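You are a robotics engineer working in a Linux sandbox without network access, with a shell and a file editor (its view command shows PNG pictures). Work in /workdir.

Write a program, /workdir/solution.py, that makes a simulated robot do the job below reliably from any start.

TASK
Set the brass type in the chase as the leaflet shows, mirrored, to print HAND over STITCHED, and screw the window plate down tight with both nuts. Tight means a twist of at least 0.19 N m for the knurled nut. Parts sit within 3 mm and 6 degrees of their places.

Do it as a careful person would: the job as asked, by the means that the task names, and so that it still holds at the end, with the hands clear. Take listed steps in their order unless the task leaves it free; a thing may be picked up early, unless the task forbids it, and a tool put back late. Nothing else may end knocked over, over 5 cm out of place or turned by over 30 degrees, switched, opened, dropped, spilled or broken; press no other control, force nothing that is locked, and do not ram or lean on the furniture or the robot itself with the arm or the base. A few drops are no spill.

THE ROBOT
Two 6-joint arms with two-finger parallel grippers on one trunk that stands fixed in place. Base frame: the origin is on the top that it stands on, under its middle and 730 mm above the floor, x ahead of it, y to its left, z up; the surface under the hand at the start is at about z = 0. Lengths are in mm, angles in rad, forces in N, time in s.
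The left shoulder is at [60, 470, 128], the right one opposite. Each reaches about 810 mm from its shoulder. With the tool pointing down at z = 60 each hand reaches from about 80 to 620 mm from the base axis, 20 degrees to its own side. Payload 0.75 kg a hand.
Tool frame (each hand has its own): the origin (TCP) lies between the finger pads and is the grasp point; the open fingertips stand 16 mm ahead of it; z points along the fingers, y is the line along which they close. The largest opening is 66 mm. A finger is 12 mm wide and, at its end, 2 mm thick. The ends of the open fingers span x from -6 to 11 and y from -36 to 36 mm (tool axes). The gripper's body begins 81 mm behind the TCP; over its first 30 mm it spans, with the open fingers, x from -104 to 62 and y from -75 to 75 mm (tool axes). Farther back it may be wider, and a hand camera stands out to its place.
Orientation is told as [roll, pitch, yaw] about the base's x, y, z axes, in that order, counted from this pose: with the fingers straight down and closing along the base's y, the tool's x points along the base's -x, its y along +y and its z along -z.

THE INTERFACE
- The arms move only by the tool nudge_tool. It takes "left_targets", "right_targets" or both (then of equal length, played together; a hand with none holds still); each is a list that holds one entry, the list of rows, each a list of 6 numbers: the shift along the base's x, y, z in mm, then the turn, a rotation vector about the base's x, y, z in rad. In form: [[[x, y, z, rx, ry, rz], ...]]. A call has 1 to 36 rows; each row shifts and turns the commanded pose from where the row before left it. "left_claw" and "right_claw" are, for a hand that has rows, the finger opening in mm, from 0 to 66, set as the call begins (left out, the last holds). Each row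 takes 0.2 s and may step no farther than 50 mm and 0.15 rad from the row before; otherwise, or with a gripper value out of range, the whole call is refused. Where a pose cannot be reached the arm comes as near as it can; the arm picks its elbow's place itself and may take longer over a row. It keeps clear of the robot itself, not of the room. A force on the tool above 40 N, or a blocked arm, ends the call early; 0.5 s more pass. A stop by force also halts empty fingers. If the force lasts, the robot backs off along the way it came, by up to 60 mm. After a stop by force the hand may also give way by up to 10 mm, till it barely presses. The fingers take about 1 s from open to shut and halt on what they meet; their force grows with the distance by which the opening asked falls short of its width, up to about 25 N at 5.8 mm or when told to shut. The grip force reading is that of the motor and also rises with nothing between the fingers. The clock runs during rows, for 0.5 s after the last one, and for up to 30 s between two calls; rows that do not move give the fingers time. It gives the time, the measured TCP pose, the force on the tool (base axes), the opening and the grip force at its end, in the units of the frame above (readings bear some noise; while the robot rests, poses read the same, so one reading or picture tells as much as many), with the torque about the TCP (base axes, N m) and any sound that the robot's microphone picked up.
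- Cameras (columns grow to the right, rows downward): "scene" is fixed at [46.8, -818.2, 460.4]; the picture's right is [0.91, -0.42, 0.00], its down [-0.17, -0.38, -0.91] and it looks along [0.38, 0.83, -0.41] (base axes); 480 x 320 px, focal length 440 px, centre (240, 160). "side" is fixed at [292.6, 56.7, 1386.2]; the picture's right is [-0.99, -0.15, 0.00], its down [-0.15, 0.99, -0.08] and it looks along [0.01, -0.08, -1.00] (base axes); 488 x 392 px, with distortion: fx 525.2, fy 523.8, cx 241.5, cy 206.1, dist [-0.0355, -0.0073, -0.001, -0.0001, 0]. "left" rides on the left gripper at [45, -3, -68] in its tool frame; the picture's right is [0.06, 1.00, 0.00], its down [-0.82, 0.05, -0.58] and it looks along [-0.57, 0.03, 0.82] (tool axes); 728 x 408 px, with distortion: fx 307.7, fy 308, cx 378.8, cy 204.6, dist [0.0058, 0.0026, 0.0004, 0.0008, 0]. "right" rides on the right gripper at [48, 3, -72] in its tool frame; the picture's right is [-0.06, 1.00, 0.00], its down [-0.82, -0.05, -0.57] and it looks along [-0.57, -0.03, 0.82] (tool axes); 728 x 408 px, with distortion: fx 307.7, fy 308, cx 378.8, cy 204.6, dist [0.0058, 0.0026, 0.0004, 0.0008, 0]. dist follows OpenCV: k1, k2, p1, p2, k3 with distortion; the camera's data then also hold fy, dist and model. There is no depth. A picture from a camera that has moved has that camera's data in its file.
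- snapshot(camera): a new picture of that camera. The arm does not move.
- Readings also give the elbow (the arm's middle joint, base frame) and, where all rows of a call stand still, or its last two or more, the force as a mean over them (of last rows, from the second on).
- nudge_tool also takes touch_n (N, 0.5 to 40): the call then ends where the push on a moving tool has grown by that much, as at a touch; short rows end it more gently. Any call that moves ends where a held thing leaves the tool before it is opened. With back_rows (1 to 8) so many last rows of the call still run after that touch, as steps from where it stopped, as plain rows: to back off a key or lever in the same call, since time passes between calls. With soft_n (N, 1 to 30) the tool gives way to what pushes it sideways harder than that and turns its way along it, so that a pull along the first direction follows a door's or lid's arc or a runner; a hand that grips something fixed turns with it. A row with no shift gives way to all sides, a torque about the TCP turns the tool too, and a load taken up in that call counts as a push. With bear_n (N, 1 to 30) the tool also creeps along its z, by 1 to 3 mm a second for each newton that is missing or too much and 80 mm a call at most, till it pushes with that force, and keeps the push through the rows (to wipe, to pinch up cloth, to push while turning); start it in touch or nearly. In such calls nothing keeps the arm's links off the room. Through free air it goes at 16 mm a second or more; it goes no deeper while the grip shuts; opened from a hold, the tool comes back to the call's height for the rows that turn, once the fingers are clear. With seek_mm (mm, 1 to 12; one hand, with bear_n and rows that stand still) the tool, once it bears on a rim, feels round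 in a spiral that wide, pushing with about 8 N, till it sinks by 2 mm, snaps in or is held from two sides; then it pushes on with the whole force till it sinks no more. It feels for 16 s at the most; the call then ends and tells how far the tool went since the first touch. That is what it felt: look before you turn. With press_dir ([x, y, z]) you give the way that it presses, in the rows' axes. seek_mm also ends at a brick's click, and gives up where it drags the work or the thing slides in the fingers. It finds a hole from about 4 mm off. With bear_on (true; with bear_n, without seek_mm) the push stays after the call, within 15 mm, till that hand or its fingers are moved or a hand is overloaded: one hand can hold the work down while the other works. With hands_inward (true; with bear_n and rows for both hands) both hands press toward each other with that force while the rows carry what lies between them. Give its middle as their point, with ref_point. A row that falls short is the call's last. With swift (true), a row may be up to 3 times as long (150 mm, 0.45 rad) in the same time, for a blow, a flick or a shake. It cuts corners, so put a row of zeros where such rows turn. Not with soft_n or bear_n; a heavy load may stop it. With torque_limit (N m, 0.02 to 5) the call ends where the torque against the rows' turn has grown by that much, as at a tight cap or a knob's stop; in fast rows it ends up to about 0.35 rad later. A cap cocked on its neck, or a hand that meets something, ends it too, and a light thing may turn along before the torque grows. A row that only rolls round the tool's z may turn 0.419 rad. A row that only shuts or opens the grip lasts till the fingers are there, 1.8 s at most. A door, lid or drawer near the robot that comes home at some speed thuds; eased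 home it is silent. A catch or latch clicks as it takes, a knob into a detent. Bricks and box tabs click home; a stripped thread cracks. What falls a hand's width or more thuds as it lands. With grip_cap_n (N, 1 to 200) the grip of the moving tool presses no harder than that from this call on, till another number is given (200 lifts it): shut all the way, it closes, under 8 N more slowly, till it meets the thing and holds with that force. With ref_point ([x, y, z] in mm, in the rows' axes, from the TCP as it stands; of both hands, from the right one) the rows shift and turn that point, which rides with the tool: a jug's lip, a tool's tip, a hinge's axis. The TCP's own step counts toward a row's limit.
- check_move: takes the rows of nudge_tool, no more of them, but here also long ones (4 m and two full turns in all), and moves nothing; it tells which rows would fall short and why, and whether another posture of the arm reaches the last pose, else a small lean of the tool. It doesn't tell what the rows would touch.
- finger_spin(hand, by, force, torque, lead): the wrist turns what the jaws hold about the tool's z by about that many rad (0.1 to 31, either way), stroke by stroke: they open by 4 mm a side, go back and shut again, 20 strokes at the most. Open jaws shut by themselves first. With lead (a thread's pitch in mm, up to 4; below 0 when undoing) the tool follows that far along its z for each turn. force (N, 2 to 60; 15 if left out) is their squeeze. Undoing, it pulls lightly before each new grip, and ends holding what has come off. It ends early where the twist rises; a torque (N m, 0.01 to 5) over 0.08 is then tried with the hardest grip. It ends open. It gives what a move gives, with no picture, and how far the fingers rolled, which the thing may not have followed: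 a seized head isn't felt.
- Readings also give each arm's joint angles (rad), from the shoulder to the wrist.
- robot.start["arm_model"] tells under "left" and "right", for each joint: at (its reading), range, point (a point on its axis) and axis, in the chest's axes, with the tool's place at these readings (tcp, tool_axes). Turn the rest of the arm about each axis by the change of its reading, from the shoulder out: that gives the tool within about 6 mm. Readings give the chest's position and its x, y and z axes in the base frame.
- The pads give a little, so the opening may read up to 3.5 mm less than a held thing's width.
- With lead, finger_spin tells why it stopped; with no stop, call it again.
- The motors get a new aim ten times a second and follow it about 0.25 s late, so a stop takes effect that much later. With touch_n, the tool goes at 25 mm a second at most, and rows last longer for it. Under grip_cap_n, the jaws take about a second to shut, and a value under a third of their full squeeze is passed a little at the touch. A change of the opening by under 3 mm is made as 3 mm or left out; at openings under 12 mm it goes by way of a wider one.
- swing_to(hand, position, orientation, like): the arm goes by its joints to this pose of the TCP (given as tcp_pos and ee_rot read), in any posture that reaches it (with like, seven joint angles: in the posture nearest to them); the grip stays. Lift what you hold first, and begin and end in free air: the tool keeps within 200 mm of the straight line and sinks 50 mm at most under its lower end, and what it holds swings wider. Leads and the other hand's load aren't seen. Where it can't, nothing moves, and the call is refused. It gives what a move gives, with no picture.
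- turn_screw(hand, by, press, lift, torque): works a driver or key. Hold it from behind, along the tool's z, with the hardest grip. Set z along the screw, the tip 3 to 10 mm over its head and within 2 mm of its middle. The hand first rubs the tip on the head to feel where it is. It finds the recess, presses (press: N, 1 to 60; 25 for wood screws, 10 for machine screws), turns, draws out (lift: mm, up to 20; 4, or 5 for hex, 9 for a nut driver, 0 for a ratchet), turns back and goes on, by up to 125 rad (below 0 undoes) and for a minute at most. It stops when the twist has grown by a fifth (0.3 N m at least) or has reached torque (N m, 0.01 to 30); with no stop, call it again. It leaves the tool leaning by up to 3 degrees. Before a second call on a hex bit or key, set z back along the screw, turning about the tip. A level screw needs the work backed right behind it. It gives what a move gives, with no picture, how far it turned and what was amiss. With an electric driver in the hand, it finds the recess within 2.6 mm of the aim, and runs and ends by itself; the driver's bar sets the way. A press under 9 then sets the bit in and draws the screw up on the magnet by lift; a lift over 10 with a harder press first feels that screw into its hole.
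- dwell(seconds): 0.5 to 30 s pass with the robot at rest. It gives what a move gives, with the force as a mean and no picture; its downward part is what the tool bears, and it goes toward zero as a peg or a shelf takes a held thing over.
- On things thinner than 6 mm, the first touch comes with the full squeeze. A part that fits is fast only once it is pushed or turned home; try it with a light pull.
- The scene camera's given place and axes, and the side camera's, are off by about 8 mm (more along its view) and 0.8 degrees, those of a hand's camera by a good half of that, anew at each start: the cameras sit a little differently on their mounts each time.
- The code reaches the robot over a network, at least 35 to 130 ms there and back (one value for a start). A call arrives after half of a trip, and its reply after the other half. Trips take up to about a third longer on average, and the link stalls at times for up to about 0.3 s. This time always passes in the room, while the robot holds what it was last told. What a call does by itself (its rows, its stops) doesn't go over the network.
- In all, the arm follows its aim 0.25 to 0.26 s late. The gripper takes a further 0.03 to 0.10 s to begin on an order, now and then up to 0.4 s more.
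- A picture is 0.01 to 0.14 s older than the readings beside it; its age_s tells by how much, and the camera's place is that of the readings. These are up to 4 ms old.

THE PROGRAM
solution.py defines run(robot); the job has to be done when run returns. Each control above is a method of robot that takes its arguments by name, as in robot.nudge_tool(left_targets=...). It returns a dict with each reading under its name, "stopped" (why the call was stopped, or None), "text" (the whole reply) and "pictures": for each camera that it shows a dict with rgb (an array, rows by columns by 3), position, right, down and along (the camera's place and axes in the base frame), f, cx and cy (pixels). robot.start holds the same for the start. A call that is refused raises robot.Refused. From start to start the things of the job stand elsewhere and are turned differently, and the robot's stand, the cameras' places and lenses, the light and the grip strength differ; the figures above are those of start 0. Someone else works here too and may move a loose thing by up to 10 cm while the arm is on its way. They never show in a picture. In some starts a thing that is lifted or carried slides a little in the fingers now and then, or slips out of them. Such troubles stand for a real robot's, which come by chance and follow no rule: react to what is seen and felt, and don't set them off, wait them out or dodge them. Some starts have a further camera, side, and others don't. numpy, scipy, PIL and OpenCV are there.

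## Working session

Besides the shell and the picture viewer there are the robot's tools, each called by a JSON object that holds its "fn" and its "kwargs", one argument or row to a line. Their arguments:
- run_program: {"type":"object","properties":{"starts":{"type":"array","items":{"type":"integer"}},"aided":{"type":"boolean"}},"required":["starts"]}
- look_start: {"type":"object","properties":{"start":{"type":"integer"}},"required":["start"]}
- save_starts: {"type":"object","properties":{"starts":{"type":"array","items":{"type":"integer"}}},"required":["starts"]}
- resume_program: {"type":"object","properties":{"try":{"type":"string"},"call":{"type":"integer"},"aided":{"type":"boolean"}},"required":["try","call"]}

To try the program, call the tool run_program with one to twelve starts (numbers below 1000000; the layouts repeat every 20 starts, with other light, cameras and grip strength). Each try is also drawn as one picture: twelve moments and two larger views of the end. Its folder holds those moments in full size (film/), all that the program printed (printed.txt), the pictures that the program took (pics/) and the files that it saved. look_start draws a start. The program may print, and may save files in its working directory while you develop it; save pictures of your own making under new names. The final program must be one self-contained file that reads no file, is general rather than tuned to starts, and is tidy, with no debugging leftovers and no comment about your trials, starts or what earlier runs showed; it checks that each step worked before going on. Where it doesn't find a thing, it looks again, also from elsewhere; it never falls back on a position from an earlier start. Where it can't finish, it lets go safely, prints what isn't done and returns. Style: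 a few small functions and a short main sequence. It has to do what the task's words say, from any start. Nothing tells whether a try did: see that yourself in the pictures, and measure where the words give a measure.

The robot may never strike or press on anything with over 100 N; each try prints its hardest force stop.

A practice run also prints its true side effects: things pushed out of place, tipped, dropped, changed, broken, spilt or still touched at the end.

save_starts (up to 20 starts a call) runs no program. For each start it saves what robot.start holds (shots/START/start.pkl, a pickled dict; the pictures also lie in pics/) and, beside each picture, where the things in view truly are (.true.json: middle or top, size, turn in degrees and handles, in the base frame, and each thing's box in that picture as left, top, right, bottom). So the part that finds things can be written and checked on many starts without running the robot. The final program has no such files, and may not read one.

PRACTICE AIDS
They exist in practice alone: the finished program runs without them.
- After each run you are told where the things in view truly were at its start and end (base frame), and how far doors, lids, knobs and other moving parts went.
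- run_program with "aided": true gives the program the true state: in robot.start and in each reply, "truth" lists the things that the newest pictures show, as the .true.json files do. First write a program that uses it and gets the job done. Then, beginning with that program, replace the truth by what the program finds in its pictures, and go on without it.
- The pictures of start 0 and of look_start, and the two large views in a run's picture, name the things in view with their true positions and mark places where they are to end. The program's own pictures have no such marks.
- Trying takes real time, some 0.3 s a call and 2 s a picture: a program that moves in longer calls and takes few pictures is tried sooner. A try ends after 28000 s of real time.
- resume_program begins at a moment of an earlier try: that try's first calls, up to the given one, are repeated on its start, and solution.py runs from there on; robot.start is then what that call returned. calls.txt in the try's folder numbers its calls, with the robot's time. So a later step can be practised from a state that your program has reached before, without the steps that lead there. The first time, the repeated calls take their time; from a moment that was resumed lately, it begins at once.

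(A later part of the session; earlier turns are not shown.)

```bash
cd /workdir && echo "=== 10"; sed -n '/== \* 6/,$p' runs/030_start10/trace.txt | cut -c1-150 | head -70; echo "=== 16"; sed -n '/== N 4/,$p' runs/030_start16/trace.txt | cut -c1-170 | head -50
```

```text
=== 10
== * 6  t=361 view 100 real 684 cpu 54
  sight v100 * [ 203 -305   13   80] 0.80 -> * [ 192 -299   10   80] 0.85
  pick right cost 3.77 direct 0 lean None op 28 x [-1.8 -9.8 -0. ] z [-0.5  0.  10. ]
   TROUBLE the lozenge is not where it was
  sight v104 * [ 192 -299   10   80] 0.85 -> * [ 193 -298   10  -99] 0.87
  pick right cost 3.74 direct 0 lean None op 28 x [ 1.7  9.8 -1.4] z [-0.4  1.4  9.9]
   held v109 op 12.9 off [ 1.4  0.   0.4 -0.1 -0.3 -0.1]
   TROUBLE stopped in row 4 (right hand): the held thing left the tool; the commanded pose is now the measured one
  sight v111 * [341  19  25 -60] 0.00 -> * [340  10  26 128] 0.96
  pick left cost 0.04 direct 1 lean None op 28 x [ 6.2 -7.9 -0. ] z [ 0.1  0.  10. ]
   held v114 op 12.9 off [-0.1  0.  -0.  -0.3 -0.  -0.1]
    v115 [  1.6 -10.7  43.9  -8.3  -1.    0.1] q 0.69 0.83/345 C [252.7  48.9  31.3 -84.9] F [ 3 -6 -1]
    v116 [-8.2 -4.6  9.1 -7.3  0.7  0.1] q 0.92 0.84/399 C [254.2  47.3  31.1 -84.8] F [ 1 -1  1]
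    v117 [-3.8 -2.2 10.9 -6.8 -0.  -0.4] q 0.97 0.85/449 C [253.9  46.9  31.3 -84.7] F [ 0  1 -3]
    v118 [ 0.9  0.5 -0.7 -0.6  0.3  0.1] q 0.89 0.92/421 C [253.7  46.7  31.3 -84.6] F [ 3 -4 -1]
    v119 None q 0.00 0.90/599 C [253.3  47.8  31.9 -84.7] F [ 0  0 -2]
   IN PLACE True [ 0.7 -0.  -0.3 -0.1 -0.9 -0.1] q 0.85/104
== _ 7  t=440 view 120 real 805 cpu 59
  sight v120 _ [310 -76  15  14] 0.91 -> _~-0.2 [ 310  -78   21 -167] 0.90
  pick right cost 3.58 direct 0 lean 0.17 op 28 x [ 2.2 -9.6 -1.7] z [ 0.1 -1.7  9.8]
   held v123 op 13.9 off [ 1.4 -0.   0.8 -0.  -0.4 -0.4]
  ASIDE v128 _~-0.2 [340 -60  24   0] 1.00
  sight v129 _~-0.2 [340 -60  24   0] 1.00 -> _ [346 -59  22 180] 0.92
  pick right cost 0.52 direct 1 lean None op 28 x [ 9.9  0.  -1.2] z [ 1.2 -0.2  9.9]
   held v135 op 12.9 off [-1.   0.  -0.7 -0.4  0.1  0.2]
   TROUBLE it found no way there; nothing moved
   TROUBLE it found no way there; nothing moved
   TROUBLE it found no way there; nothing moved
   TROUBLE it found no way there; nothing moved
   TROUBLE it found no way there; nothing moved
   TROUBLE it found no way there; nothing moved
   TROUBLE it found no way there; nothing moved
   TROUBLE it found no way there; nothing moved
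   TROUBLE it found no way there; nothing moved
   TROUBLE it found no way there; nothing moved
   TROUBLE it found no way there; nothing moved
   TROUBLE it found no way there; nothing moved
Not done: the blank could not be put in. Still to mount: blank, S block, T block, I block, T block, C block, H block, E block, D block, plate, nut, nu
   TROUBLE None
  ASIDE v136 _ [320  20  25 180] 1.00
END t=621 calls 348 views 137 real 1083 cpu 67 mem 294
=== 16
== N 4  t=215 view 60 real 408 cpu 36
  sight v60 N [ 387 -167   24 -143] 0.84 -> N [ 384 -167   24   37] 0.87
  pick right cost 0.59 direct 1 lean None op 28 x [ 7.9  5.8 -1.8] z [1.3 1.3 9.8]
   held v64 op 13.0 off [-1.5  0.1 -0.8 -0.3  0.1 -0.1]
   TROUBLE it found no way there; nothing moved
   TROUBLE it found no way there; nothing moved
   TROUBLE it found no way there; nothing moved
   TROUBLE it found no way there; nothing moved
   TROUBLE it found no way there; nothing moved
   TROUBLE it found no way there; nothing moved
   TROUBLE it found no way there; nothing moved
   TROUBLE it found no way there; nothing moved
   TROUBLE it found no way there; nothing moved
   TROUBLE it found no way there; nothing moved
   TROUBLE it found no way there; nothing moved
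   TROUBLE it found no way there; nothing moved
   TROUBLE it found no way there; nothing moved
Not done: the N block could not be put in. Still to mount: N block, D block, lozenge, blank, S block, T block, I block, T block, C block, H block, E block, D block, plate
   TROUBLE None
  ASIDE v65 N [320 -80  25  90] 1.00
END t=318 calls 183 views 66 real 545 cpu 39 mem 299
```

```bash
cd /workdir && wc -l src/*.py
```

```text
   89 src/a_geom.py
   79 src/b_shapes.py
  111 src/c_parts.py
  156 src/d_view.py
  191 src/e_find.py
  192 src/f_arm.py
  165 src/g_bench.py
  175 src/h_plan.py
  174 src/i_move.py
   69 src/j_set.py
  122 src/k_clamp.py
  107 src/w_main.py
 1630 total
```

```bash
cd /workdir && cat src/a_geom.py src/b_shapes.py src/c_parts.py
```

```text
import copy
from collections import namedtuple

import cv2
import numpy as np
from scipy.spatial.transform import Rotation

PI = np.pi
X, Y, Z = np.eye(3)
HANDS = ("left", "right")
Thing = namedtuple("Thing", "name pose quality view", defaults=(0, None))


class Trouble(Exception):
    """A step did not go as it should."""


class ChaseLost(Trouble):
    """The chase does not show where it was."""


class Unfinished(Exception):
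    """The job cannot be finished."""


# ---------------------------------------------------------------- geometry

def rot(vector):
    return cv2.Rodrigues(np.asarray(vector, float))[0]


def rotvec(matrix):
    return Rotation.from_matrix(matrix[:3, :3]).as_rotvec()


def frame(axes=np.eye(3), origin=(0, 0, 0)):
    pose = np.eye(4)
    pose[:3, :3], pose[:3, 3] = axes, origin
    return pose


def shift(x=0.0, y=0.0, z=0.0):
    return frame(origin=(x, y, z))


def turn(vector):
    return frame(rot(vector))


def inv(pose):
    return frame(pose[:3, :3].T, -pose[:3, :3].T @ pose[:3, 3])


def apply(pose, points):
    return np.asarray(points, float) @ pose[:3, :3].T + pose[:3, 3]


def moved(pose, step):
    """The pose shifted by step[:3] and turned by step[3:] about its origin, in base axes."""
    return frame(rot(step[3:]) @ pose[:3, :3], pose[:3, 3] + step[:3])


def between(a, b):
    """The step that takes pose a to pose b."""
    return np.r_[b[:3, 3] - a[:3, 3], rotvec(b[:3, :3] @ a[:3, :3].T)]


def norm(vector):
    return np.linalg.norm(vector, axis=-1)


def unit(vector):
    return vector / np.maximum(norm(vector), 1e-9)[..., None]


def heading(pose):
    return np.arctan2(pose[1, 0], pose[0, 0])


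def wrap(angle, period=2 * PI):
    return (angle + period / 2) % period - period / 2


def upright(x, y, z, yaw):
    return frame(rot(Z * yaw), (x, y, z))


def grid(*axes):
    return np.stack(np.meshgrid(*axes, indexing="ij"), -1).reshape(-1, len(axes))


# ---------------------------------------------------------------- shapes

# An edge between two materials shows in the first colour channel in which their levels differ.
CHANNELS = np.array([[.4, -1.1, .2], [.5, .5, -1], [1, -.5, -.5], [-1.5, 2, -.5], [.33, .33, .33]])
DARK, GOLD, RED, GREEN, LIGHT = range(5)
GROUND, BRASS, GILT, INK, STEEL, PIT, ALLOY, BLACK, JET = range(9)
LEVELS = np.array([[0, 0, 0, 1, 1], [0, 1, 0, 0, 0], [0, 1, 0, 0, 1], [0, 0, 0, 0, 1],
                   [0, 0, 0, 0, 1], [0, 0, 0, 0, 0], [0, 0, 0, 0, 2], [1, 0, 0, 0, 0], [2, 0, 0, 0, 0]])


def box(x0, x1, y0, y1):
    return np.array([[x0, y0], [x1, y0], [x1, y1], [x0, y1]], float)


def circle(radius, x=0.0, corners=20):
    angle = np.arange(corners) * 2 * PI / corners
    return np.c_[x + radius * np.cos(angle), radius * np.sin(angle)]


def along(a, b, step):
    """Points on a segment, clear of its ends, each with the segment's direction."""
    length = norm(b - a)
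    count = max(1, int(length / step))
    share = (np.arange(count) + 0.5) / count
    return np.c_[a + share[:, None] * (b - a), np.tile((b - a) / length, (count, 1))]


def outline(polygon, z, step):
    ring = np.c_[polygon, np.full(len(polygon), z)]
    return np.vstack([along(a, b, step) for a, b in zip(ring, np.roll(ring, -1, 0))])


class Shape:
    """Upright prisms (polygon, bottom, top, top material, side material) and marks on level faces.

    The play is how far the edges of the real thing may lie from these.
    """

    def __init__(self, prisms, step, play=0.0):
        self.parts, self.play, edges = [], play, [np.zeros((0, 6))]
        for polygon, low, high, top, side in prisms:
            sides = np.c_[unit(np.roll(polygon, -1, 0) - polygon) @ [[0, -1], [1, 0]], np.zeros(len(polygon))]
            offsets = np.r_[(sides[:, :2] * polygon).sum(1), high, -low]
            middle = np.r_[polygon.mean(0), (low + high) / 2]
            radius = np.hypot(norm(polygon - middle[:2]).max(), (high - low) / 2)
            self.parts.append((middle, radius, np.vstack([sides, Z, -Z]), offsets, np.r_[[side] * len(sides), top, side]))
            edges += [outline(polygon, low, step), outline(polygon, high, step)]
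            edges += [along(np.r_[p, low], np.r_[p, high], step) for p in polygon]
        self.edges, self.marks = np.vstack(edges), np.zeros((0, 8))

    def mark(self, points, channel, facing=1):
        """Add an outline on a face that looks up or down. Seen from outside, the channel is higher on its left."""
        self.marks = np.vstack([self.marks, np.c_[points, np.tile([channel, facing], (len(points), 1))]])
        return self

    def add(self, other, offset):
        self.parts += [(middle + offset, radius, normals, offsets + normals @ offset, materials)
                       for middle, radius, normals, offsets, materials in other.parts]
        self.edges = np.vstack([self.edges, other.edges[::2] + np.r_[offset, 0, 0, 0]])
        self.marks = np.vstack([self.marks, other.marks[::2] + np.r_[offset, 0, 0, 0, 0, 0]])


def cast(eye, rays, bodies):
    """Distance to the first surface along each ray, and its material."""
    depth, material = np.full(len(rays), 1e4), np.full(len(rays), GROUND)
    for shape, pose in bodies:
        start, local = apply(inv(pose), eye), rays @ pose[:3, :3]
        for middle, radius, normals, offsets, materials in shape.parts:
            near = np.flatnonzero((local @ (middle - start)) ** 2 > norm(middle - start) ** 2 - radius ** 2)
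            slope = local[near] @ normals.T
            reach = (offsets - normals @ start) / np.where(abs(slope) < 1e-9, 1e-9, slope)
            entries = np.where(slope < -1e-9, reach, -1e9)
            face, entry = entries.argmax(1), entries.max(1)
            hit = (entry < np.where(slope >= -1e-9, reach, 1e9).min(1)) & (entry > 0) & (entry < depth[near])
            lit = np.where((materials == BRASS) & (normals @ pose[2, :3] > 0.85), GILT, materials)
            depth[near[hit]], material[near[hit]] = entry[hit], lit[face[hit]]
    return depth, material


# ---------------------------------------------------------------- the parts

# Outlines of the mirrored faces in about tenths of a millimetre: x y x y ..., holes after a bar.
GLYPHS = {
    "A": "-56 -53 -33 -53 -19 -25 19 -25 33 -53 56 -53 10 53 -9 53|-10 -5 0 17 11 -5",
    "C": "-51 -43 -32 -51 -10 -53 15 -49 35 -37 48 -19 52 0 47 21 35 36 15 49 -10 53 -32 51 -51 43 -51 21 -31 "
         "30 -12 33 7 30 22 18 28 0 22 -18 7 -30 -12 -33 -31 -30 -51 -21",
    "D": "54 -53 54 53 5 53 -19 48 -38 35 -50 18 -54 0 -50 -19 -38 -36 -19 -48 5 -53|"
         "30 -33 5 -33 -15 -27 -26 -15 -30 0 -26 15 -15 27 5 33 30 33",
    "E": "34 -53 34 53 -33 53 -33 33 11 33 11 10 -32 10 -32 -10 11 -10 11 -33 -34 -33 -34 -53",
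    "H": "50 -53 50 53 26 53 26 11 -26 11 -26 53 -50 53 -50 -53 -26 -53 -26 -11 26 -11 26 -53",
    "I": "12 -53 12 53 -12 53 -12 -53",
    "N": "54 -53 54 53 33 53 -32 -15 -32 53 -54 53 -54 -53 -33 -53 32 15 32 -53",
    "S": "32 -43 32 -18 16 -30 3 -33 -7 -32 -11 -24 -6 -15 26 6 33 24 28 39 16 49 0 53 -14 51 -30 44 -30 21 "
         "-13 31 -2 33 7 31 10 24 5 16 -25 -3 -33 -24 -28 -41 -15 -50 0 -53 15 -51",
    "T": "12 -53 12 33 49 33 49 53 -49 53 -49 33 -12 33 -12 -53",
    "*": "0 -53 53 0 0 53 -53 0",
    "_": "",
}
GLYPHS = {name: [np.array(ring.split(), float).reshape(-1, 2) / 9.8 for ring in text.split("|") if ring]
          for name, text in GLYPHS.items()}
BLANK, UNREAD, NUT, PLATE = "_", "?", "nut", "plate"
HALF_WAY_ROUND = [*"HIN*", BLANK, UNREAD, PLATE]
TYPE = "_*HAND*_" + "STITCHED"  # the far row, then the near one, each from right to left
STUD, FACE = 100.0, 23.1
PARTS = [*TYPE, PLATE, NUT, NUT]
SEATS = [shift(52.9 - 15 * k, y, -5) for y in (18, -18) for k in range(8)]  # each part's pose in the chase
SEATS += [shift(z=2.7), shift(STUD, 0, 10.7), shift(-STUD, 0, 10.7)]
FOOT, BODY = box(-7.35, 7.35, -9.8, 9.8), box(-7.35, 7.35, -6.95, 6.95)


def body_top(name):
    return 18.5 if name == BLANK else 20.9


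def block_shape(name, stretch=1.0):
    """A type block: x along the row, y across it, the origin under the foot."""
    top = {BLANK: BRASS, UNREAD: GROUND}.get(name, INK)
    shape = Shape([(FOOT * (stretch, 1), 0, 5.2, BRASS, BRASS), (BODY * (stretch, 1), 5.2, body_top(name), top, BRASS)], 1.2)
    for ring in GLYPHS.get(name, []):
        shape.mark(outline(ring, FACE, 1.2), LIGHT)
    return shape


def chase_shape(count):
    """The chase with so many parts: x to the right, y away from the red stripe, the origin amid its top."""
    walls = [box(-117.6, -60.9, -38, 38), box(60.9, 117.6, -38, 38), box(-60.9, 60.9, -38, -28.6),
             box(-60.9, 60.9, -7.2, 7.2), box(-60.9, 60.9, 28.6, 38)]
    prisms = [(wall, -5, 0, STEEL, PIT) for wall in walls] + [(box(-117.6, 117.6, -38, 38), -15, -5, PIT, PIT)]
    shape = Shape(prisms, 2.0, 0.6 * (count > len(TYPE))).mark(outline(box(-50, 50, -36.5, -32.2), 0.1, 2.0), RED)
    shape.edges = shape.edges[shape.edges[:, 2] == 0]
    for name, seat in zip(PARTS[:count], SEATS):
        shape.add(MOUNTED[name], seat[:3, 3])
    if count == len(TYPE):  # only what shows both with the plate and without it
        shape.edges = shape.edges[(abs(shape.edges[:, :2]) > (117, 37)).any(1)]
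    shape.marks = shape.marks[abs(shape.marks[:, 0]) < 70]
    return shape


def plate_shape(sides):
    """The window plate, with the axes of the chase and the origin in the middle of its underside."""
    bars = [box(-113, -60.6, -28.8, 28.8), box(60.6, 113, -28.8, 28.8), box(-60.6, 60.6, -28.8, -25.5),
            box(-60.6, 60.6, -10.4, 10.4), box(-60.6, 60.6, 25.5, 28.8)]
    shape = Shape([(bar, 0, 3, ALLOY, sides) for bar in bars], 2.0)
    for x in (-STUD, STUD):
        shape.mark(outline(circle(3.65, x)[::-1], 3, 1.0), LIGHT)
    return shape


def nut_shape(top, sides):
    """A knurled nut, the origin in its middle."""
    shape = Shape([(circle(12.65, corners=32), -4.4, 4.4, top, sides)], 1.2, 0.4)
    return shape.mark(outline(circle(3.5)[::-1], 4.4, 1), LIGHT).mark(outline(circle(3.5), -4.4, 1), LIGHT, -1)


def finger_shape(opening):
    """The edges of the two fingers in the hand's frame."""
    shape = Shape([], 1.0)
    for side in (-1, 1):
        outer, tip, heel, inner = finger_corners(opening, side)
        for a, b in ((outer, tip), (tip, heel), (heel, inner)):
            shape.mark(along(b, a, 1.5) if side > 0 else along(a, b, 1.5), LIGHT)
    return shape


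def finger_corners(opening, side):
    """A finger's outline as the hand's camera sees it."""
    return np.array([[-12.2, 9.9, 2.8], [-8.9, 0.1, -16], [1.3, -0.1, -15.45], [12.4, 3.0, 14.5]]) * [1, side, 1] \
        + Y * side * opening / 2


# Polished sides mirror what is around them, so the parts look different when loose and when mounted.
SHAPES = {**{name: block_shape(name) for name in [*GLYPHS, UNREAD]}, NUT: nut_shape(BLACK, BLACK), PLATE: plate_shape(GROUND)}
MOUNTED = {**{name: block_shape(name, 1.021) for name in GLYPHS}, NUT: nut_shape(BLACK, STEEL), PLATE: plate_shape(STEEL)}
HELD = {**SHAPES, NUT: nut_shape(JET, BLACK)}
FACE_OF_S = Shape([], 1.0).mark(outline(GLYPHS["S"][0], FACE, 0.5), LIGHT)
CHASES = [chase_shape(count) for count in range(len(PARTS) + 1)]


def corners(thing):
    return apply(thing.pose, SHAPES[thing.name].edges[:, :3])


def middle_of(thing):
    return apply(thing.pose, Z * {NUT: 0, PLATE: 1.5}.get(thing.name, 10))


def stands(thing):
    return thing.pose[2, 2] > 0.92
```

```bash
cd /workdir && cat src/d_view.py src/e_find.py
```

```text
# ---------------------------------------------------------------- pictures

def sample(image, pixels):
    flat = np.asarray(pixels, np.float32).reshape(-1, 2)
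    rows = np.zeros((-(-len(flat) // 1024) * 1024 or 1024, 2), np.float32)
    rows[:len(flat)] = flat
    values = cv2.remap(image, rows.reshape(-1, 1024, 2), None, cv2.INTER_LINEAR, borderMode=cv2.BORDER_REPLICATE)
    return values.reshape(len(rows), -1)[:len(flat)].reshape(np.shape(pixels)[:-1] + image.shape[2:])


def camera_pose(picture):
    axes = np.array([picture["right"], picture["down"], picture["along"]]).T
    return frame(rot(rotvec(axes)), picture["position"])


class View:
    """A hand camera's picture, undistorted and colour balanced, with the poses of the camera and the hand."""

    def __init__(self, picture, hand, mount):
        self.focal = np.array([picture["f"], picture.get("fy", picture["f"])])
        self.centre = np.array([picture["cx"], picture["cy"]])
        matrix = np.r_[np.c_[np.diag(self.focal), self.centre], [Z]]
        rgb = cv2.undistort(picture["rgb"], matrix, np.asarray(picture.get("dist", np.zeros(5)), float))
        rgb = cv2.GaussianBlur(rgb.astype(np.float32), (0, 0), 0.6)
        few = rgb[8:-8:4, 8:-8:4].reshape(-1, 3)
        tint = few / (few.mean(1, keepdims=True) + 1)
        grey = few[(abs(tint[:, 1] - tint[:, ::2].mean(1)) < 0.08) & (abs(tint[:, 0] - tint[:, 2]) < 0.3)].mean(0)
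        self.rgb = rgb * np.float32(grey.mean() / grey * 100 / np.median(rgb[8:110:4, 8:-8:4].mean(2)))
        self.size = np.array(rgb.shape[1::-1])
        self.hidden = np.zeros(rgb.shape[:2], np.uint8)
        self.hand, self.pose = hand, hand @ mount

    def hide_fingers(self, opening):
        for side in (-1, 1):
            outer, tip, heel, inner = finger_corners(opening, side)
            ring = self.project(apply(self.hand, [outer + Y * side * 300, outer, tip, heel, 2.3 * inner - 1.3 * heel]))
            self.hide(np.vstack([ring, [ring[-1, 0], 2000], [ring[0, 0], 2000]]))
        return self

    def hide(self, ring):
        ring = ring.round().astype(np.int32)
        cv2.polylines(cv2.fillPoly(self.hidden, [ring], 1), [ring], True, 1, 5)

    def silhouette(self, thing):
        return cv2.convexHull(self.project(corners(thing)).astype(np.float32))[:, 0]

    @property
    def eye(self):
        return self.pose[:3, 3]

    def project(self, points):
        local = apply(inv(self.pose), points)
        return local[..., :2] / np.maximum(local[..., 2:], 1) * self.focal + self.centre

    def rays(self, pixels):
        flat = (np.asarray(pixels, float) - self.centre) / self.focal
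        return unit(np.concatenate([flat, np.ones_like(flat[..., :1])], -1) @ self.pose[:3, :3].T)

    def on_level(self, pixels, z):
        rays = self.rays(pixels)
        return self.eye + rays * (z - self.eye[2]) / np.minimum(rays[..., 2:], -0.05)

    def shows(self, pixels):
        inside = ((pixels > (9, 6)) & (pixels < self.size - 9)).all(-1)
        return inside & (sample(self.hidden, pixels) == 0)

    def mat(self, points):
        """For each point: 1 where the green mat shows, -1 where something else does, 0 where nothing does."""
        pixels = self.project(points)
        colour = sample(self.rgb, pixels)
        return np.where(colour[..., 1] > 1.2 * colour[..., 0], 1, -1) * self.shows(pixels)


def expected_edges(view, shape, pose, others, hidden_too=False):
    """The shape's points that should show as edges, with the picture's normal and colour channel for each."""
    local = np.vstack([np.pad(shape.edges, ((0, 0), (0, 2))), shape.marks])
    if not hidden_too:
        local = local[view.shows(view.project(apply(pose, local[:, :3])))]
    points, ways, facing = apply(pose, local[:, :3]), local[:, 3:6] @ pose[:3, :3].T, local[:, 7]
    pixels, distance = view.project(points), norm(points - view.eye)
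    normals = unit(view.project(points + 0.2 * ways) - pixels) @ [[0, -1], [1, 0]]
    rays = view.rays(np.vstack([pixels + 0.7 * normals, pixels - 0.7 * normals, pixels]))
    depth, material = (a.reshape(3, -1) for a in cast(view.eye, rays, [(shape, pose), *others]))
    contrast = LEVELS[material[0]] - LEVELS[material[1]]
    channel = (contrast != 0).argmax(1)
    sign = np.sign(contrast[np.arange(len(points)), channel]) * (abs(depth[:2] - distance).min(0) < 4)
    sign = np.where(facing, facing * ((view.eye - points) @ pose[:3, 2]) > 0.25 * distance, sign)
    keep = (sign != 0) & (depth[2] > distance - 0.3)
    return local[keep, :3], (normals * sign[:, None])[keep], np.where(facing, local[:, 6], channel)[keep].astype(int)


def find_edges(view, pixels, normals, channel, span):
    """Offset along each normal of the clearest step in colour within the span, and whether it is one."""
    offsets = np.arange(-span - 1, span + 1.01, 0.5)
    sideways = normals @ [[0, 1], [-1, 0]]
    spots = pixels[:, None] + normals[:, None] * offsets[:, None]
    colour = np.mean([sample(view.rgb, spots + s * sideways[:, None]) for s in (-1.5, 0, 1.5)], 0)
    profile = np.einsum("nkc,nc->nk", colour, CHANNELS[channel])
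    rise, middles = profile[:, 3:] - profile[:, :-3], (offsets[3:] + offsets[:-3]) / 2
    best = np.clip((rise * (1 - 0.4 * (middles / (span + 1)) ** 2)).argmax(1), 1, len(middles) - 2)
    a, b, c = (rise[np.arange(len(best)), best + k] for k in (-1, 0, 1))
    offset = middles[best] + 0.25 * np.clip((a - c) / np.minimum(a - 2 * b + c, -1e-6), -2, 2)
    strong = b > 3 + 0.04 * colour.mean((1, 2))
    return offset, strong & view.shows(pixels + normals * offset[:, None])


def fit(view, shape, guess, spread, others=(), spans=(5, 3, 2, 2), axes=np.eye(3)):
    """Move the shape onto its edges in the picture. The spread is that of the guess, along and about the axes.

    Returns the pose, the share of the expected edge points that were found, and their number.
    """
    pose, stiffness = guess, np.kron(np.eye(2), axes) / spread @ (np.kron(np.eye(2), axes) / spread).T
    for span in spans:
        local, normals, channel = expected_edges(view, shape, pose, others)
        if len(local) < 12:
            return pose, 0.0, 0
        pixels = view.project(apply(pose, local))
        offset, valid = find_edges(view, pixels, normals, channel, span)
        targets = pixels + normals * offset[:, None]
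        for scale in (span / 2, span / 4, span / 5):
            points = apply(pose, local)
            pixels = view.project(points)
            error = ((targets - pixels) * normals).sum(1)
            slope = np.stack([((view.project(points + 0.1 * a) - pixels) * normals).sum(1) for a in (X, Y, Z)], 1) * 10
            jacobian = np.c_[slope, np.cross(points - pose[:3, 3], slope)]
            weighted = jacobian.T * (valid / (1 + (error / scale) ** 2) / max(1, scale) ** 2)
            pull = weighted @ error + stiffness @ between(pose, guess)
            pose = moved(pose, np.linalg.solve(weighted @ jacobian + stiffness, pull))
    found = valid & (abs(error) < np.maximum(0.8, shape.play * view.focal[0] / norm(points - view.eye)))
    return pose, found.mean(), found.sum()


def search(view, shape, guess, reach, step, turns=(0,), others=()):
    """The few poses, within reach of the guess along the base's axes and at one of the turns, with the best edges."""
    local, normals, channel = expected_edges(view, shape, guess, others, hidden_too=True)
    shifts = grid(*[np.linspace(-r, r, 2 * round(r / step) + 1) for r in reach])
    near = view.shows(view.project(apply(guess, local) + grid(*[[-r, r] for r in reach])[:, None])).any(0)
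    groups = [np.flatnonzero(near & (np.arctan2(*normals.T) % PI // (PI / 6) == k)) for k in range(6)]
    some = np.concatenate([group[::len(group) // 60 + 1] for group in groups])
    if not len(some):
        return [guess]
    blur = 0.5 * step * view.focal[0] / norm(guess[:3, 3] - view.eye)
    colours, scores, best = cv2.GaussianBlur(view.rgb, (0, 0), blur), [], []
    poses = [moved(guess, np.r_[0, 0, 0, 0, 0, angle]) for angle in turns]
    for pose in poses:
        pixels = view.project(apply(pose, local[some]) + shifts[:, None])
        rise = sample(colours, pixels + 1.3 * blur * normals[some]) - sample(colours, pixels - 1.3 * blur * normals[some])
        scores.append((np.clip((rise * CHANNELS[channel[some]]).sum(-1), -8, 10) * view.shows(pixels)).sum(1))
    scores, ray = np.array(scores), unit(guess[:3, 3] - view.eye)
    for _ in range(4):
        angle, k = np.unravel_index(scores.argmax(), scores.shape)
        best.append(shift(*shifts[k]) @ poses[angle])
        scores[:, norm(np.cross(shifts - shifts[k], ray)) < 2.5 * step] = -np.inf
    return best


# ---------------------------------------------------------------- finding things

LOOSE = np.array([10, 10, 10, 0.05, 0.05, 0.15])


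def find_mount(view, opening):
    """The camera's true pose in the hand's frame, from the fingers in its picture, and how well they fit."""
    shape = finger_shape(opening)
    local, normals, _ = expected_edges(view, shape, view.hand, [])
    shifts = grid(np.arange(-16, 17.0), np.arange(-12, 13.0), np.arange(-21, 22, 1.5))
    pixels = view.project(apply(view.hand, local + shifts[:, None]))
    light = cv2.GaussianBlur(np.log(view.rgb.mean(2) + 10), (0, 0), 1.5)
    score = np.minimum(sample(light, pixels + 3 * normals) - sample(light, pixels - 3 * normals), 0.5).mean(1)
    guess = view.hand @ shift(*shifts[score.argmax()])
    hand, share, _ = fit(view, shape, guess, [5, 5, 5, 0.003, 0.003, 0.003], spans=(6, 4, 2, 2))
    return inv(hand) @ view.pose, share


def resting_faces():
    """Each way that a block can rest: its name, the outline of the bright face on top, and its pose under that."""
    faces = [(name, rings, shift(z=-FACE)) for name, rings in GLYPHS.items() if rings]
    faces.append((BLANK, [BODY], shift(z=-body_top(BLANK))))
    for name in (UNREAD, BLANK):
        top = body_top(name)
        half = np.array([[0, 9.8], [5.2, 9.8], [5.2, 6.95], [top, 6.95]]) - (10, 0)
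        faces.append((name, [np.vstack([half * (1, -1), half[::-1]])], shift(-10, 0, -7.35) @ turn(Y * PI / 2)))
        droop = turn(X * (PI / 2 + np.arctan(2.9 / (top - 5.2))))
        faces.append((name, [box(-7.35, 7.35, -top / 2, top / 2)], droop @ shift(0, -7.5, -top / 2)))
    return faces + [(UNREAD, [FOOT], turn(X * PI))]


def face_templates():
    """Small pictures, a pixel to the millimetre, of each face at each turn, and the area in which each counts."""
    poses, pictures, areas = [], [], []
    for name, rings, pose in resting_faces():
        for angle in np.arange(36) * PI / 18:
            corners = [((ring @ rot(Z * angle)[:2, :2].T + 15) * 4 * 16 + 24).round().astype(np.int32) for ring in rings]
            face = cv2.fillPoly(np.zeros((124, 124), np.uint8), corners, 255, cv2.LINE_8, 4)
            area = cv2.dilate(face, cv2.getStructuringElement(cv2.MORPH_ELLIPSE, (23, 23)))
            poses.append((name, turn(Z * angle) @ pose))
            pictures.append(cv2.resize(cv2.GaussianBlur(face, (0, 0), 1.5), (31, 31), interpolation=cv2.INTER_AREA))
            areas.append(cv2.resize(area, (31, 31), interpolation=cv2.INTER_AREA) > 127)
    pictures, areas = (np.reshape(a, (len(poses), -1)).astype(np.float32) for a in (pictures, areas))
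    pictures -= (pictures * areas).sum(1, keepdims=True) / areas.sum(1, keepdims=True)
    return poses, unit(pictures * areas), areas


FACE_POSES, FACE_PICTURES, FACE_AREAS = face_templates()


def brass_spots(view):
    """The picture's brightness in brass, and the middles of the bright patches."""
    red, blue = view.rgb[..., 0], view.rgb[..., 2]
    brass = np.maximum(red - blue, 0) * red / 150
    peaks = cv2.dilate(brass, np.ones((17, 17), np.uint8))
    bright = (brass > 0.55 * peaks) & (peaks > 25) & (blue < 0.85 * red) & (view.hidden == 0)
    _, _, stats, middles = cv2.connectedComponentsWithStats(bright.astype(np.uint8))
    ground = view.on_level(middles, 30)
    distance = norm(ground - view.eye)
    slant = (ground - view.eye) @ view.pose[:3, 2] / distance
    area = stats[:, 4] * distance ** 3 * slant ** 3 / view.focal.prod() / (view.eye[2] - 30)
    keep = (area > 15) & (area < 750) & (distance < max(1.7 * (view.eye[2] - 30), 220))
    return brass, middles[keep][np.argsort(-area[keep])]


def block_guesses(view, brass, spot):
    """Names and poses of the blocks whose top face looks most like the patch, best first."""
    offsets, guesses = grid(np.arange(-3, 4.0), np.arange(-3, 4.0))[:, ::-1], []
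    for level in (17, 30, 43):
        middle = view.on_level(spot, level)
        patch = sample(brass, view.project(middle + grid(np.arange(-18, 19), np.arange(-18, 19), [0])[:, [1, 0, 2]]))
        windows = np.lib.stride_tricks.sliding_window_view(np.sqrt(patch + 5).reshape(37, 37), (31, 31)).reshape(49, -1)
        spread = windows ** 2 @ FACE_AREAS.T - (windows @ FACE_AREAS.T) ** 2 / FACE_AREAS.sum(1)
        match = windows @ FACE_PICTURES.T / np.sqrt(np.maximum(spread, 1))
        for k in np.argsort(-match.max(0))[:24]:
            name, pose = FACE_POSES[k]
            guesses.append((match[:, k].max(), name, shift(*middle + np.r_[offsets[match[:, k].argmax()], 0]) @ pose))
    guesses.sort(key=lambda guess: -guess[0])
    chosen = []
    for match, name, pose in guesses:
        if match > max(0.6, guesses[0][0] - 0.15) and not any(name == n and alike(name, pose, p) for _, n, p in chosen):
            chosen.append((match, name, pose))
    return chosen[:5]


def alike(name, a, b):
    """Whether a block is turned about the same way in both poses."""
    along_row = a[:3, 0] @ b[:3, 0]
    return a[:3, 2] @ b[:3, 2] > 0.8 and (abs(along_row) if name in HALF_WAY_ROUND else along_row) > 0.8


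def find_blocks(view, wanted):
    """The blocks in the picture, as far as wanted says so of their places."""
    brass, spots = brass_spots(view)
    found = []
    for spot in spots:
        known = cast(view.eye, view.rays([spot]), [(SHAPES[thing.name], thing.pose) for thing in found])[1][0]
        if known == GROUND and wanted(view.on_level(spot, 30)):
            results = []
            for match, name, guess in block_guesses(view, brass, spot):
                pose, share, count = fit(view, SHAPES[name], guess, LOOSE)
                if share > 0.55 and count > 40:
                    results.append(Thing(name, pose, (share + match) / 2, view))
            found += sorted(results, key=lambda thing: -thing.quality)[:1]
    return [way_round(view, thing) if thing.name == "S" else thing for thing in found]


def way_round(view, thing):
    """An S is not quite the same upside down: the way round in which its outline fits more evenly."""
    def misfit(guess):
        pose = fit(view, FACE_OF_S, guess, [3, 3, 3, .02, .02, .1], spans=(2, 2, 2))[0]
        local, normals, channel = expected_edges(view, FACE_OF_S, pose, [])
        if not len(local):
            return 1
        offset = find_edges(view, view.project(apply(pose, local)), normals, channel, 2)[0]
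        return np.minimum((offset - np.median(offset)) ** 2, 1).mean()

    return thing._replace(pose=min(thing.pose, thing.pose @ turn(Z * PI), key=misfit))


def dark_spots(view):
    """The picture's brightness as it sets a nut off from the mat, where it is grey, and the small black patches."""
    scale, spots = view.focal[0] / (view.eye[2] - 10), []
    light = cv2.GaussianBlur(-view.rgb @ CHANNELS[DARK].astype(np.float32), (0, 0), 1)
    around = cv2.morphologyEx(light, cv2.MORPH_CLOSE, np.ones((int(45 * scale),) * 2, np.uint8))
    red, green, blue = cv2.split(cv2.GaussianBlur(view.rgb, (0, 0), 1))
    grey = (red < 1.2 * blue + 4) & ((green < 1.15 * red + 3) | (light < 0.33 * around))
    grey = np.float32(grey & (around > 20) & (view.hidden == 0))
    for level in (0.68, 0.45, 0.3):
        black = grey * (light < level * around)
        density = cv2.GaussianBlur(black, (0, 0), 7 * scale)
        peaks = (density > 0.22) & (density == cv2.dilate(density, np.ones((int(25 * scale),) * 2, np.uint8)))
        spots += [spot for spot in cv2.connectedComponentsWithStats(peaks.astype(np.uint8))[3][1:]
                  if view.shows(spot + circle(11 * scale)).all() and sample(black, spot + circle(24 * scale)).mean() < 0.35
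                  and all(norm(spot - other) > 1.5 * scale for other in spots)]
    return light, grey, np.reshape(spots, (-1, 2))


def find_nuts(view, wanted):
    """The nuts in the picture, flat, leaning or on edge: grey within their outline, and darker all round than beyond."""
    light, grey, spots = dark_spots(view)
    results, found, even = [], [], copy.copy(view)
    even.rgb = 70 * np.log1p(view.rgb / 15)  # shadows weigh less
    for middle in filter(wanted, view.on_level(spots, 15)):
        for yaw, tilt in [(0, 0), *grid(np.arange(6) * PI / 3, [0.8]), *grid(np.arange(6) * PI / 6, [PI / 2])]:
            guess = upright(*middle, yaw) @ turn(Y * tilt)
            pose, share, _ = fit(even, SHAPES[NUT], guess, [10, 10, 10, .2, .2, .2], spans=(5, 3, 2))
            if share > 0.5 and -40 < pose[2, 3] < 70:
                nut = Thing(NUT, pose @ turn(X * PI * (pose[2, 2] < 0)), 0, view)
                ring = outline(view.silhouette(nut), 0, 1.0)
                ring, step = ring[:, :2], ring[:, 3:5] @ [[0, 2], [-2, 0]] * view.focal[0] / norm(middle - view.eye)
                inside, outside = sample(light, ring + step), sample(light, ring - step)
                contrast = ((outside > 1.25 * inside) & view.shows(ring)).mean()
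                dark = np.percentile(inside, 30) < min(0.6 * np.median(outside), 36)
                if dark and sample(grey, ring + 1.5 * step).mean() > 0.75:
                    results.append(nut._replace(quality=(share + 2 * contrast) / 3 + 0.03 * stands(nut)))
    for nut in sorted(results, key=lambda nut: -nut.quality):
        if nut.quality > 0.8 and all(apart(nut, other) > 20 for other in found):
            found.append(nut)
    return found


def find_flat(views, shape):
    """The chase or the plate, by its outline against the mat: its pose and how well it fits."""
    spots = grid(np.arange(-140, 141, 2), np.arange(-140, 141, 2), [-5000])
    solid = np.float32(cast(Z * 5000, unit(spots), [(shape, np.eye(4))])[1] != GROUND).reshape(141, 141)
    rim = cv2.dilate(solid, np.ones((11, 11), np.uint8)) - solid
    pattern = rim / rim.sum() - solid / solid.sum()
    turned = {angle: cv2.warpAffine(pattern, cv2.getRotationMatrix2D((70, 70), np.degrees(angle), 1), (141, 141))
              for angle in np.arange(45) * PI / 45}
    table, guesses = grid(np.arange(-40, 700, 2), np.arange(-500, 500, 2), [30]).reshape(370, 500, 3), []
    for view in views:
        mat = view.mat(table).astype(np.float32)
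        for angle, pattern in turned.items():
            _, score, _, (column, row) = cv2.minMaxLoc(cv2.matchTemplate(mat, pattern, cv2.TM_CCORR))
            guesses.append((score, view, upright(*table[row + 70, column + 70], angle)))
    guesses.sort(key=lambda guess: -guess[0])
    results = [locate(view, shape, guess @ turn(Z * half), 12) for _, view, guess in guesses[:4] for half in (0, PI)]
    return max(results, key=lambda result: result[1] * result[2])[:2]


def locate(view, shape, guess, reach, others=()):
    """Fit a long, level shape that lies within reach of the guess."""
    spread, step = [reach] * 3 + [.01 + reach / 500] * 3, min(3, reach / 4)
    if reach <= 2:
        return fit(view, shape, guess, spread, others, (3, 2, 2))
    guesses = search(view, shape, guess, (reach, reach, min(reach, 12)), step, np.r_[-1, 0, 1] * step / 70, others)
    results = [fit(view, shape, guess, spread, others, (6, 4, 3)) for guess in guesses[:1 + 3 * (reach > 12)]]
    return fit(view, shape, max(results, key=lambda result: result[1] * result[2])[0], spread, others, (3, 2, 2))
```

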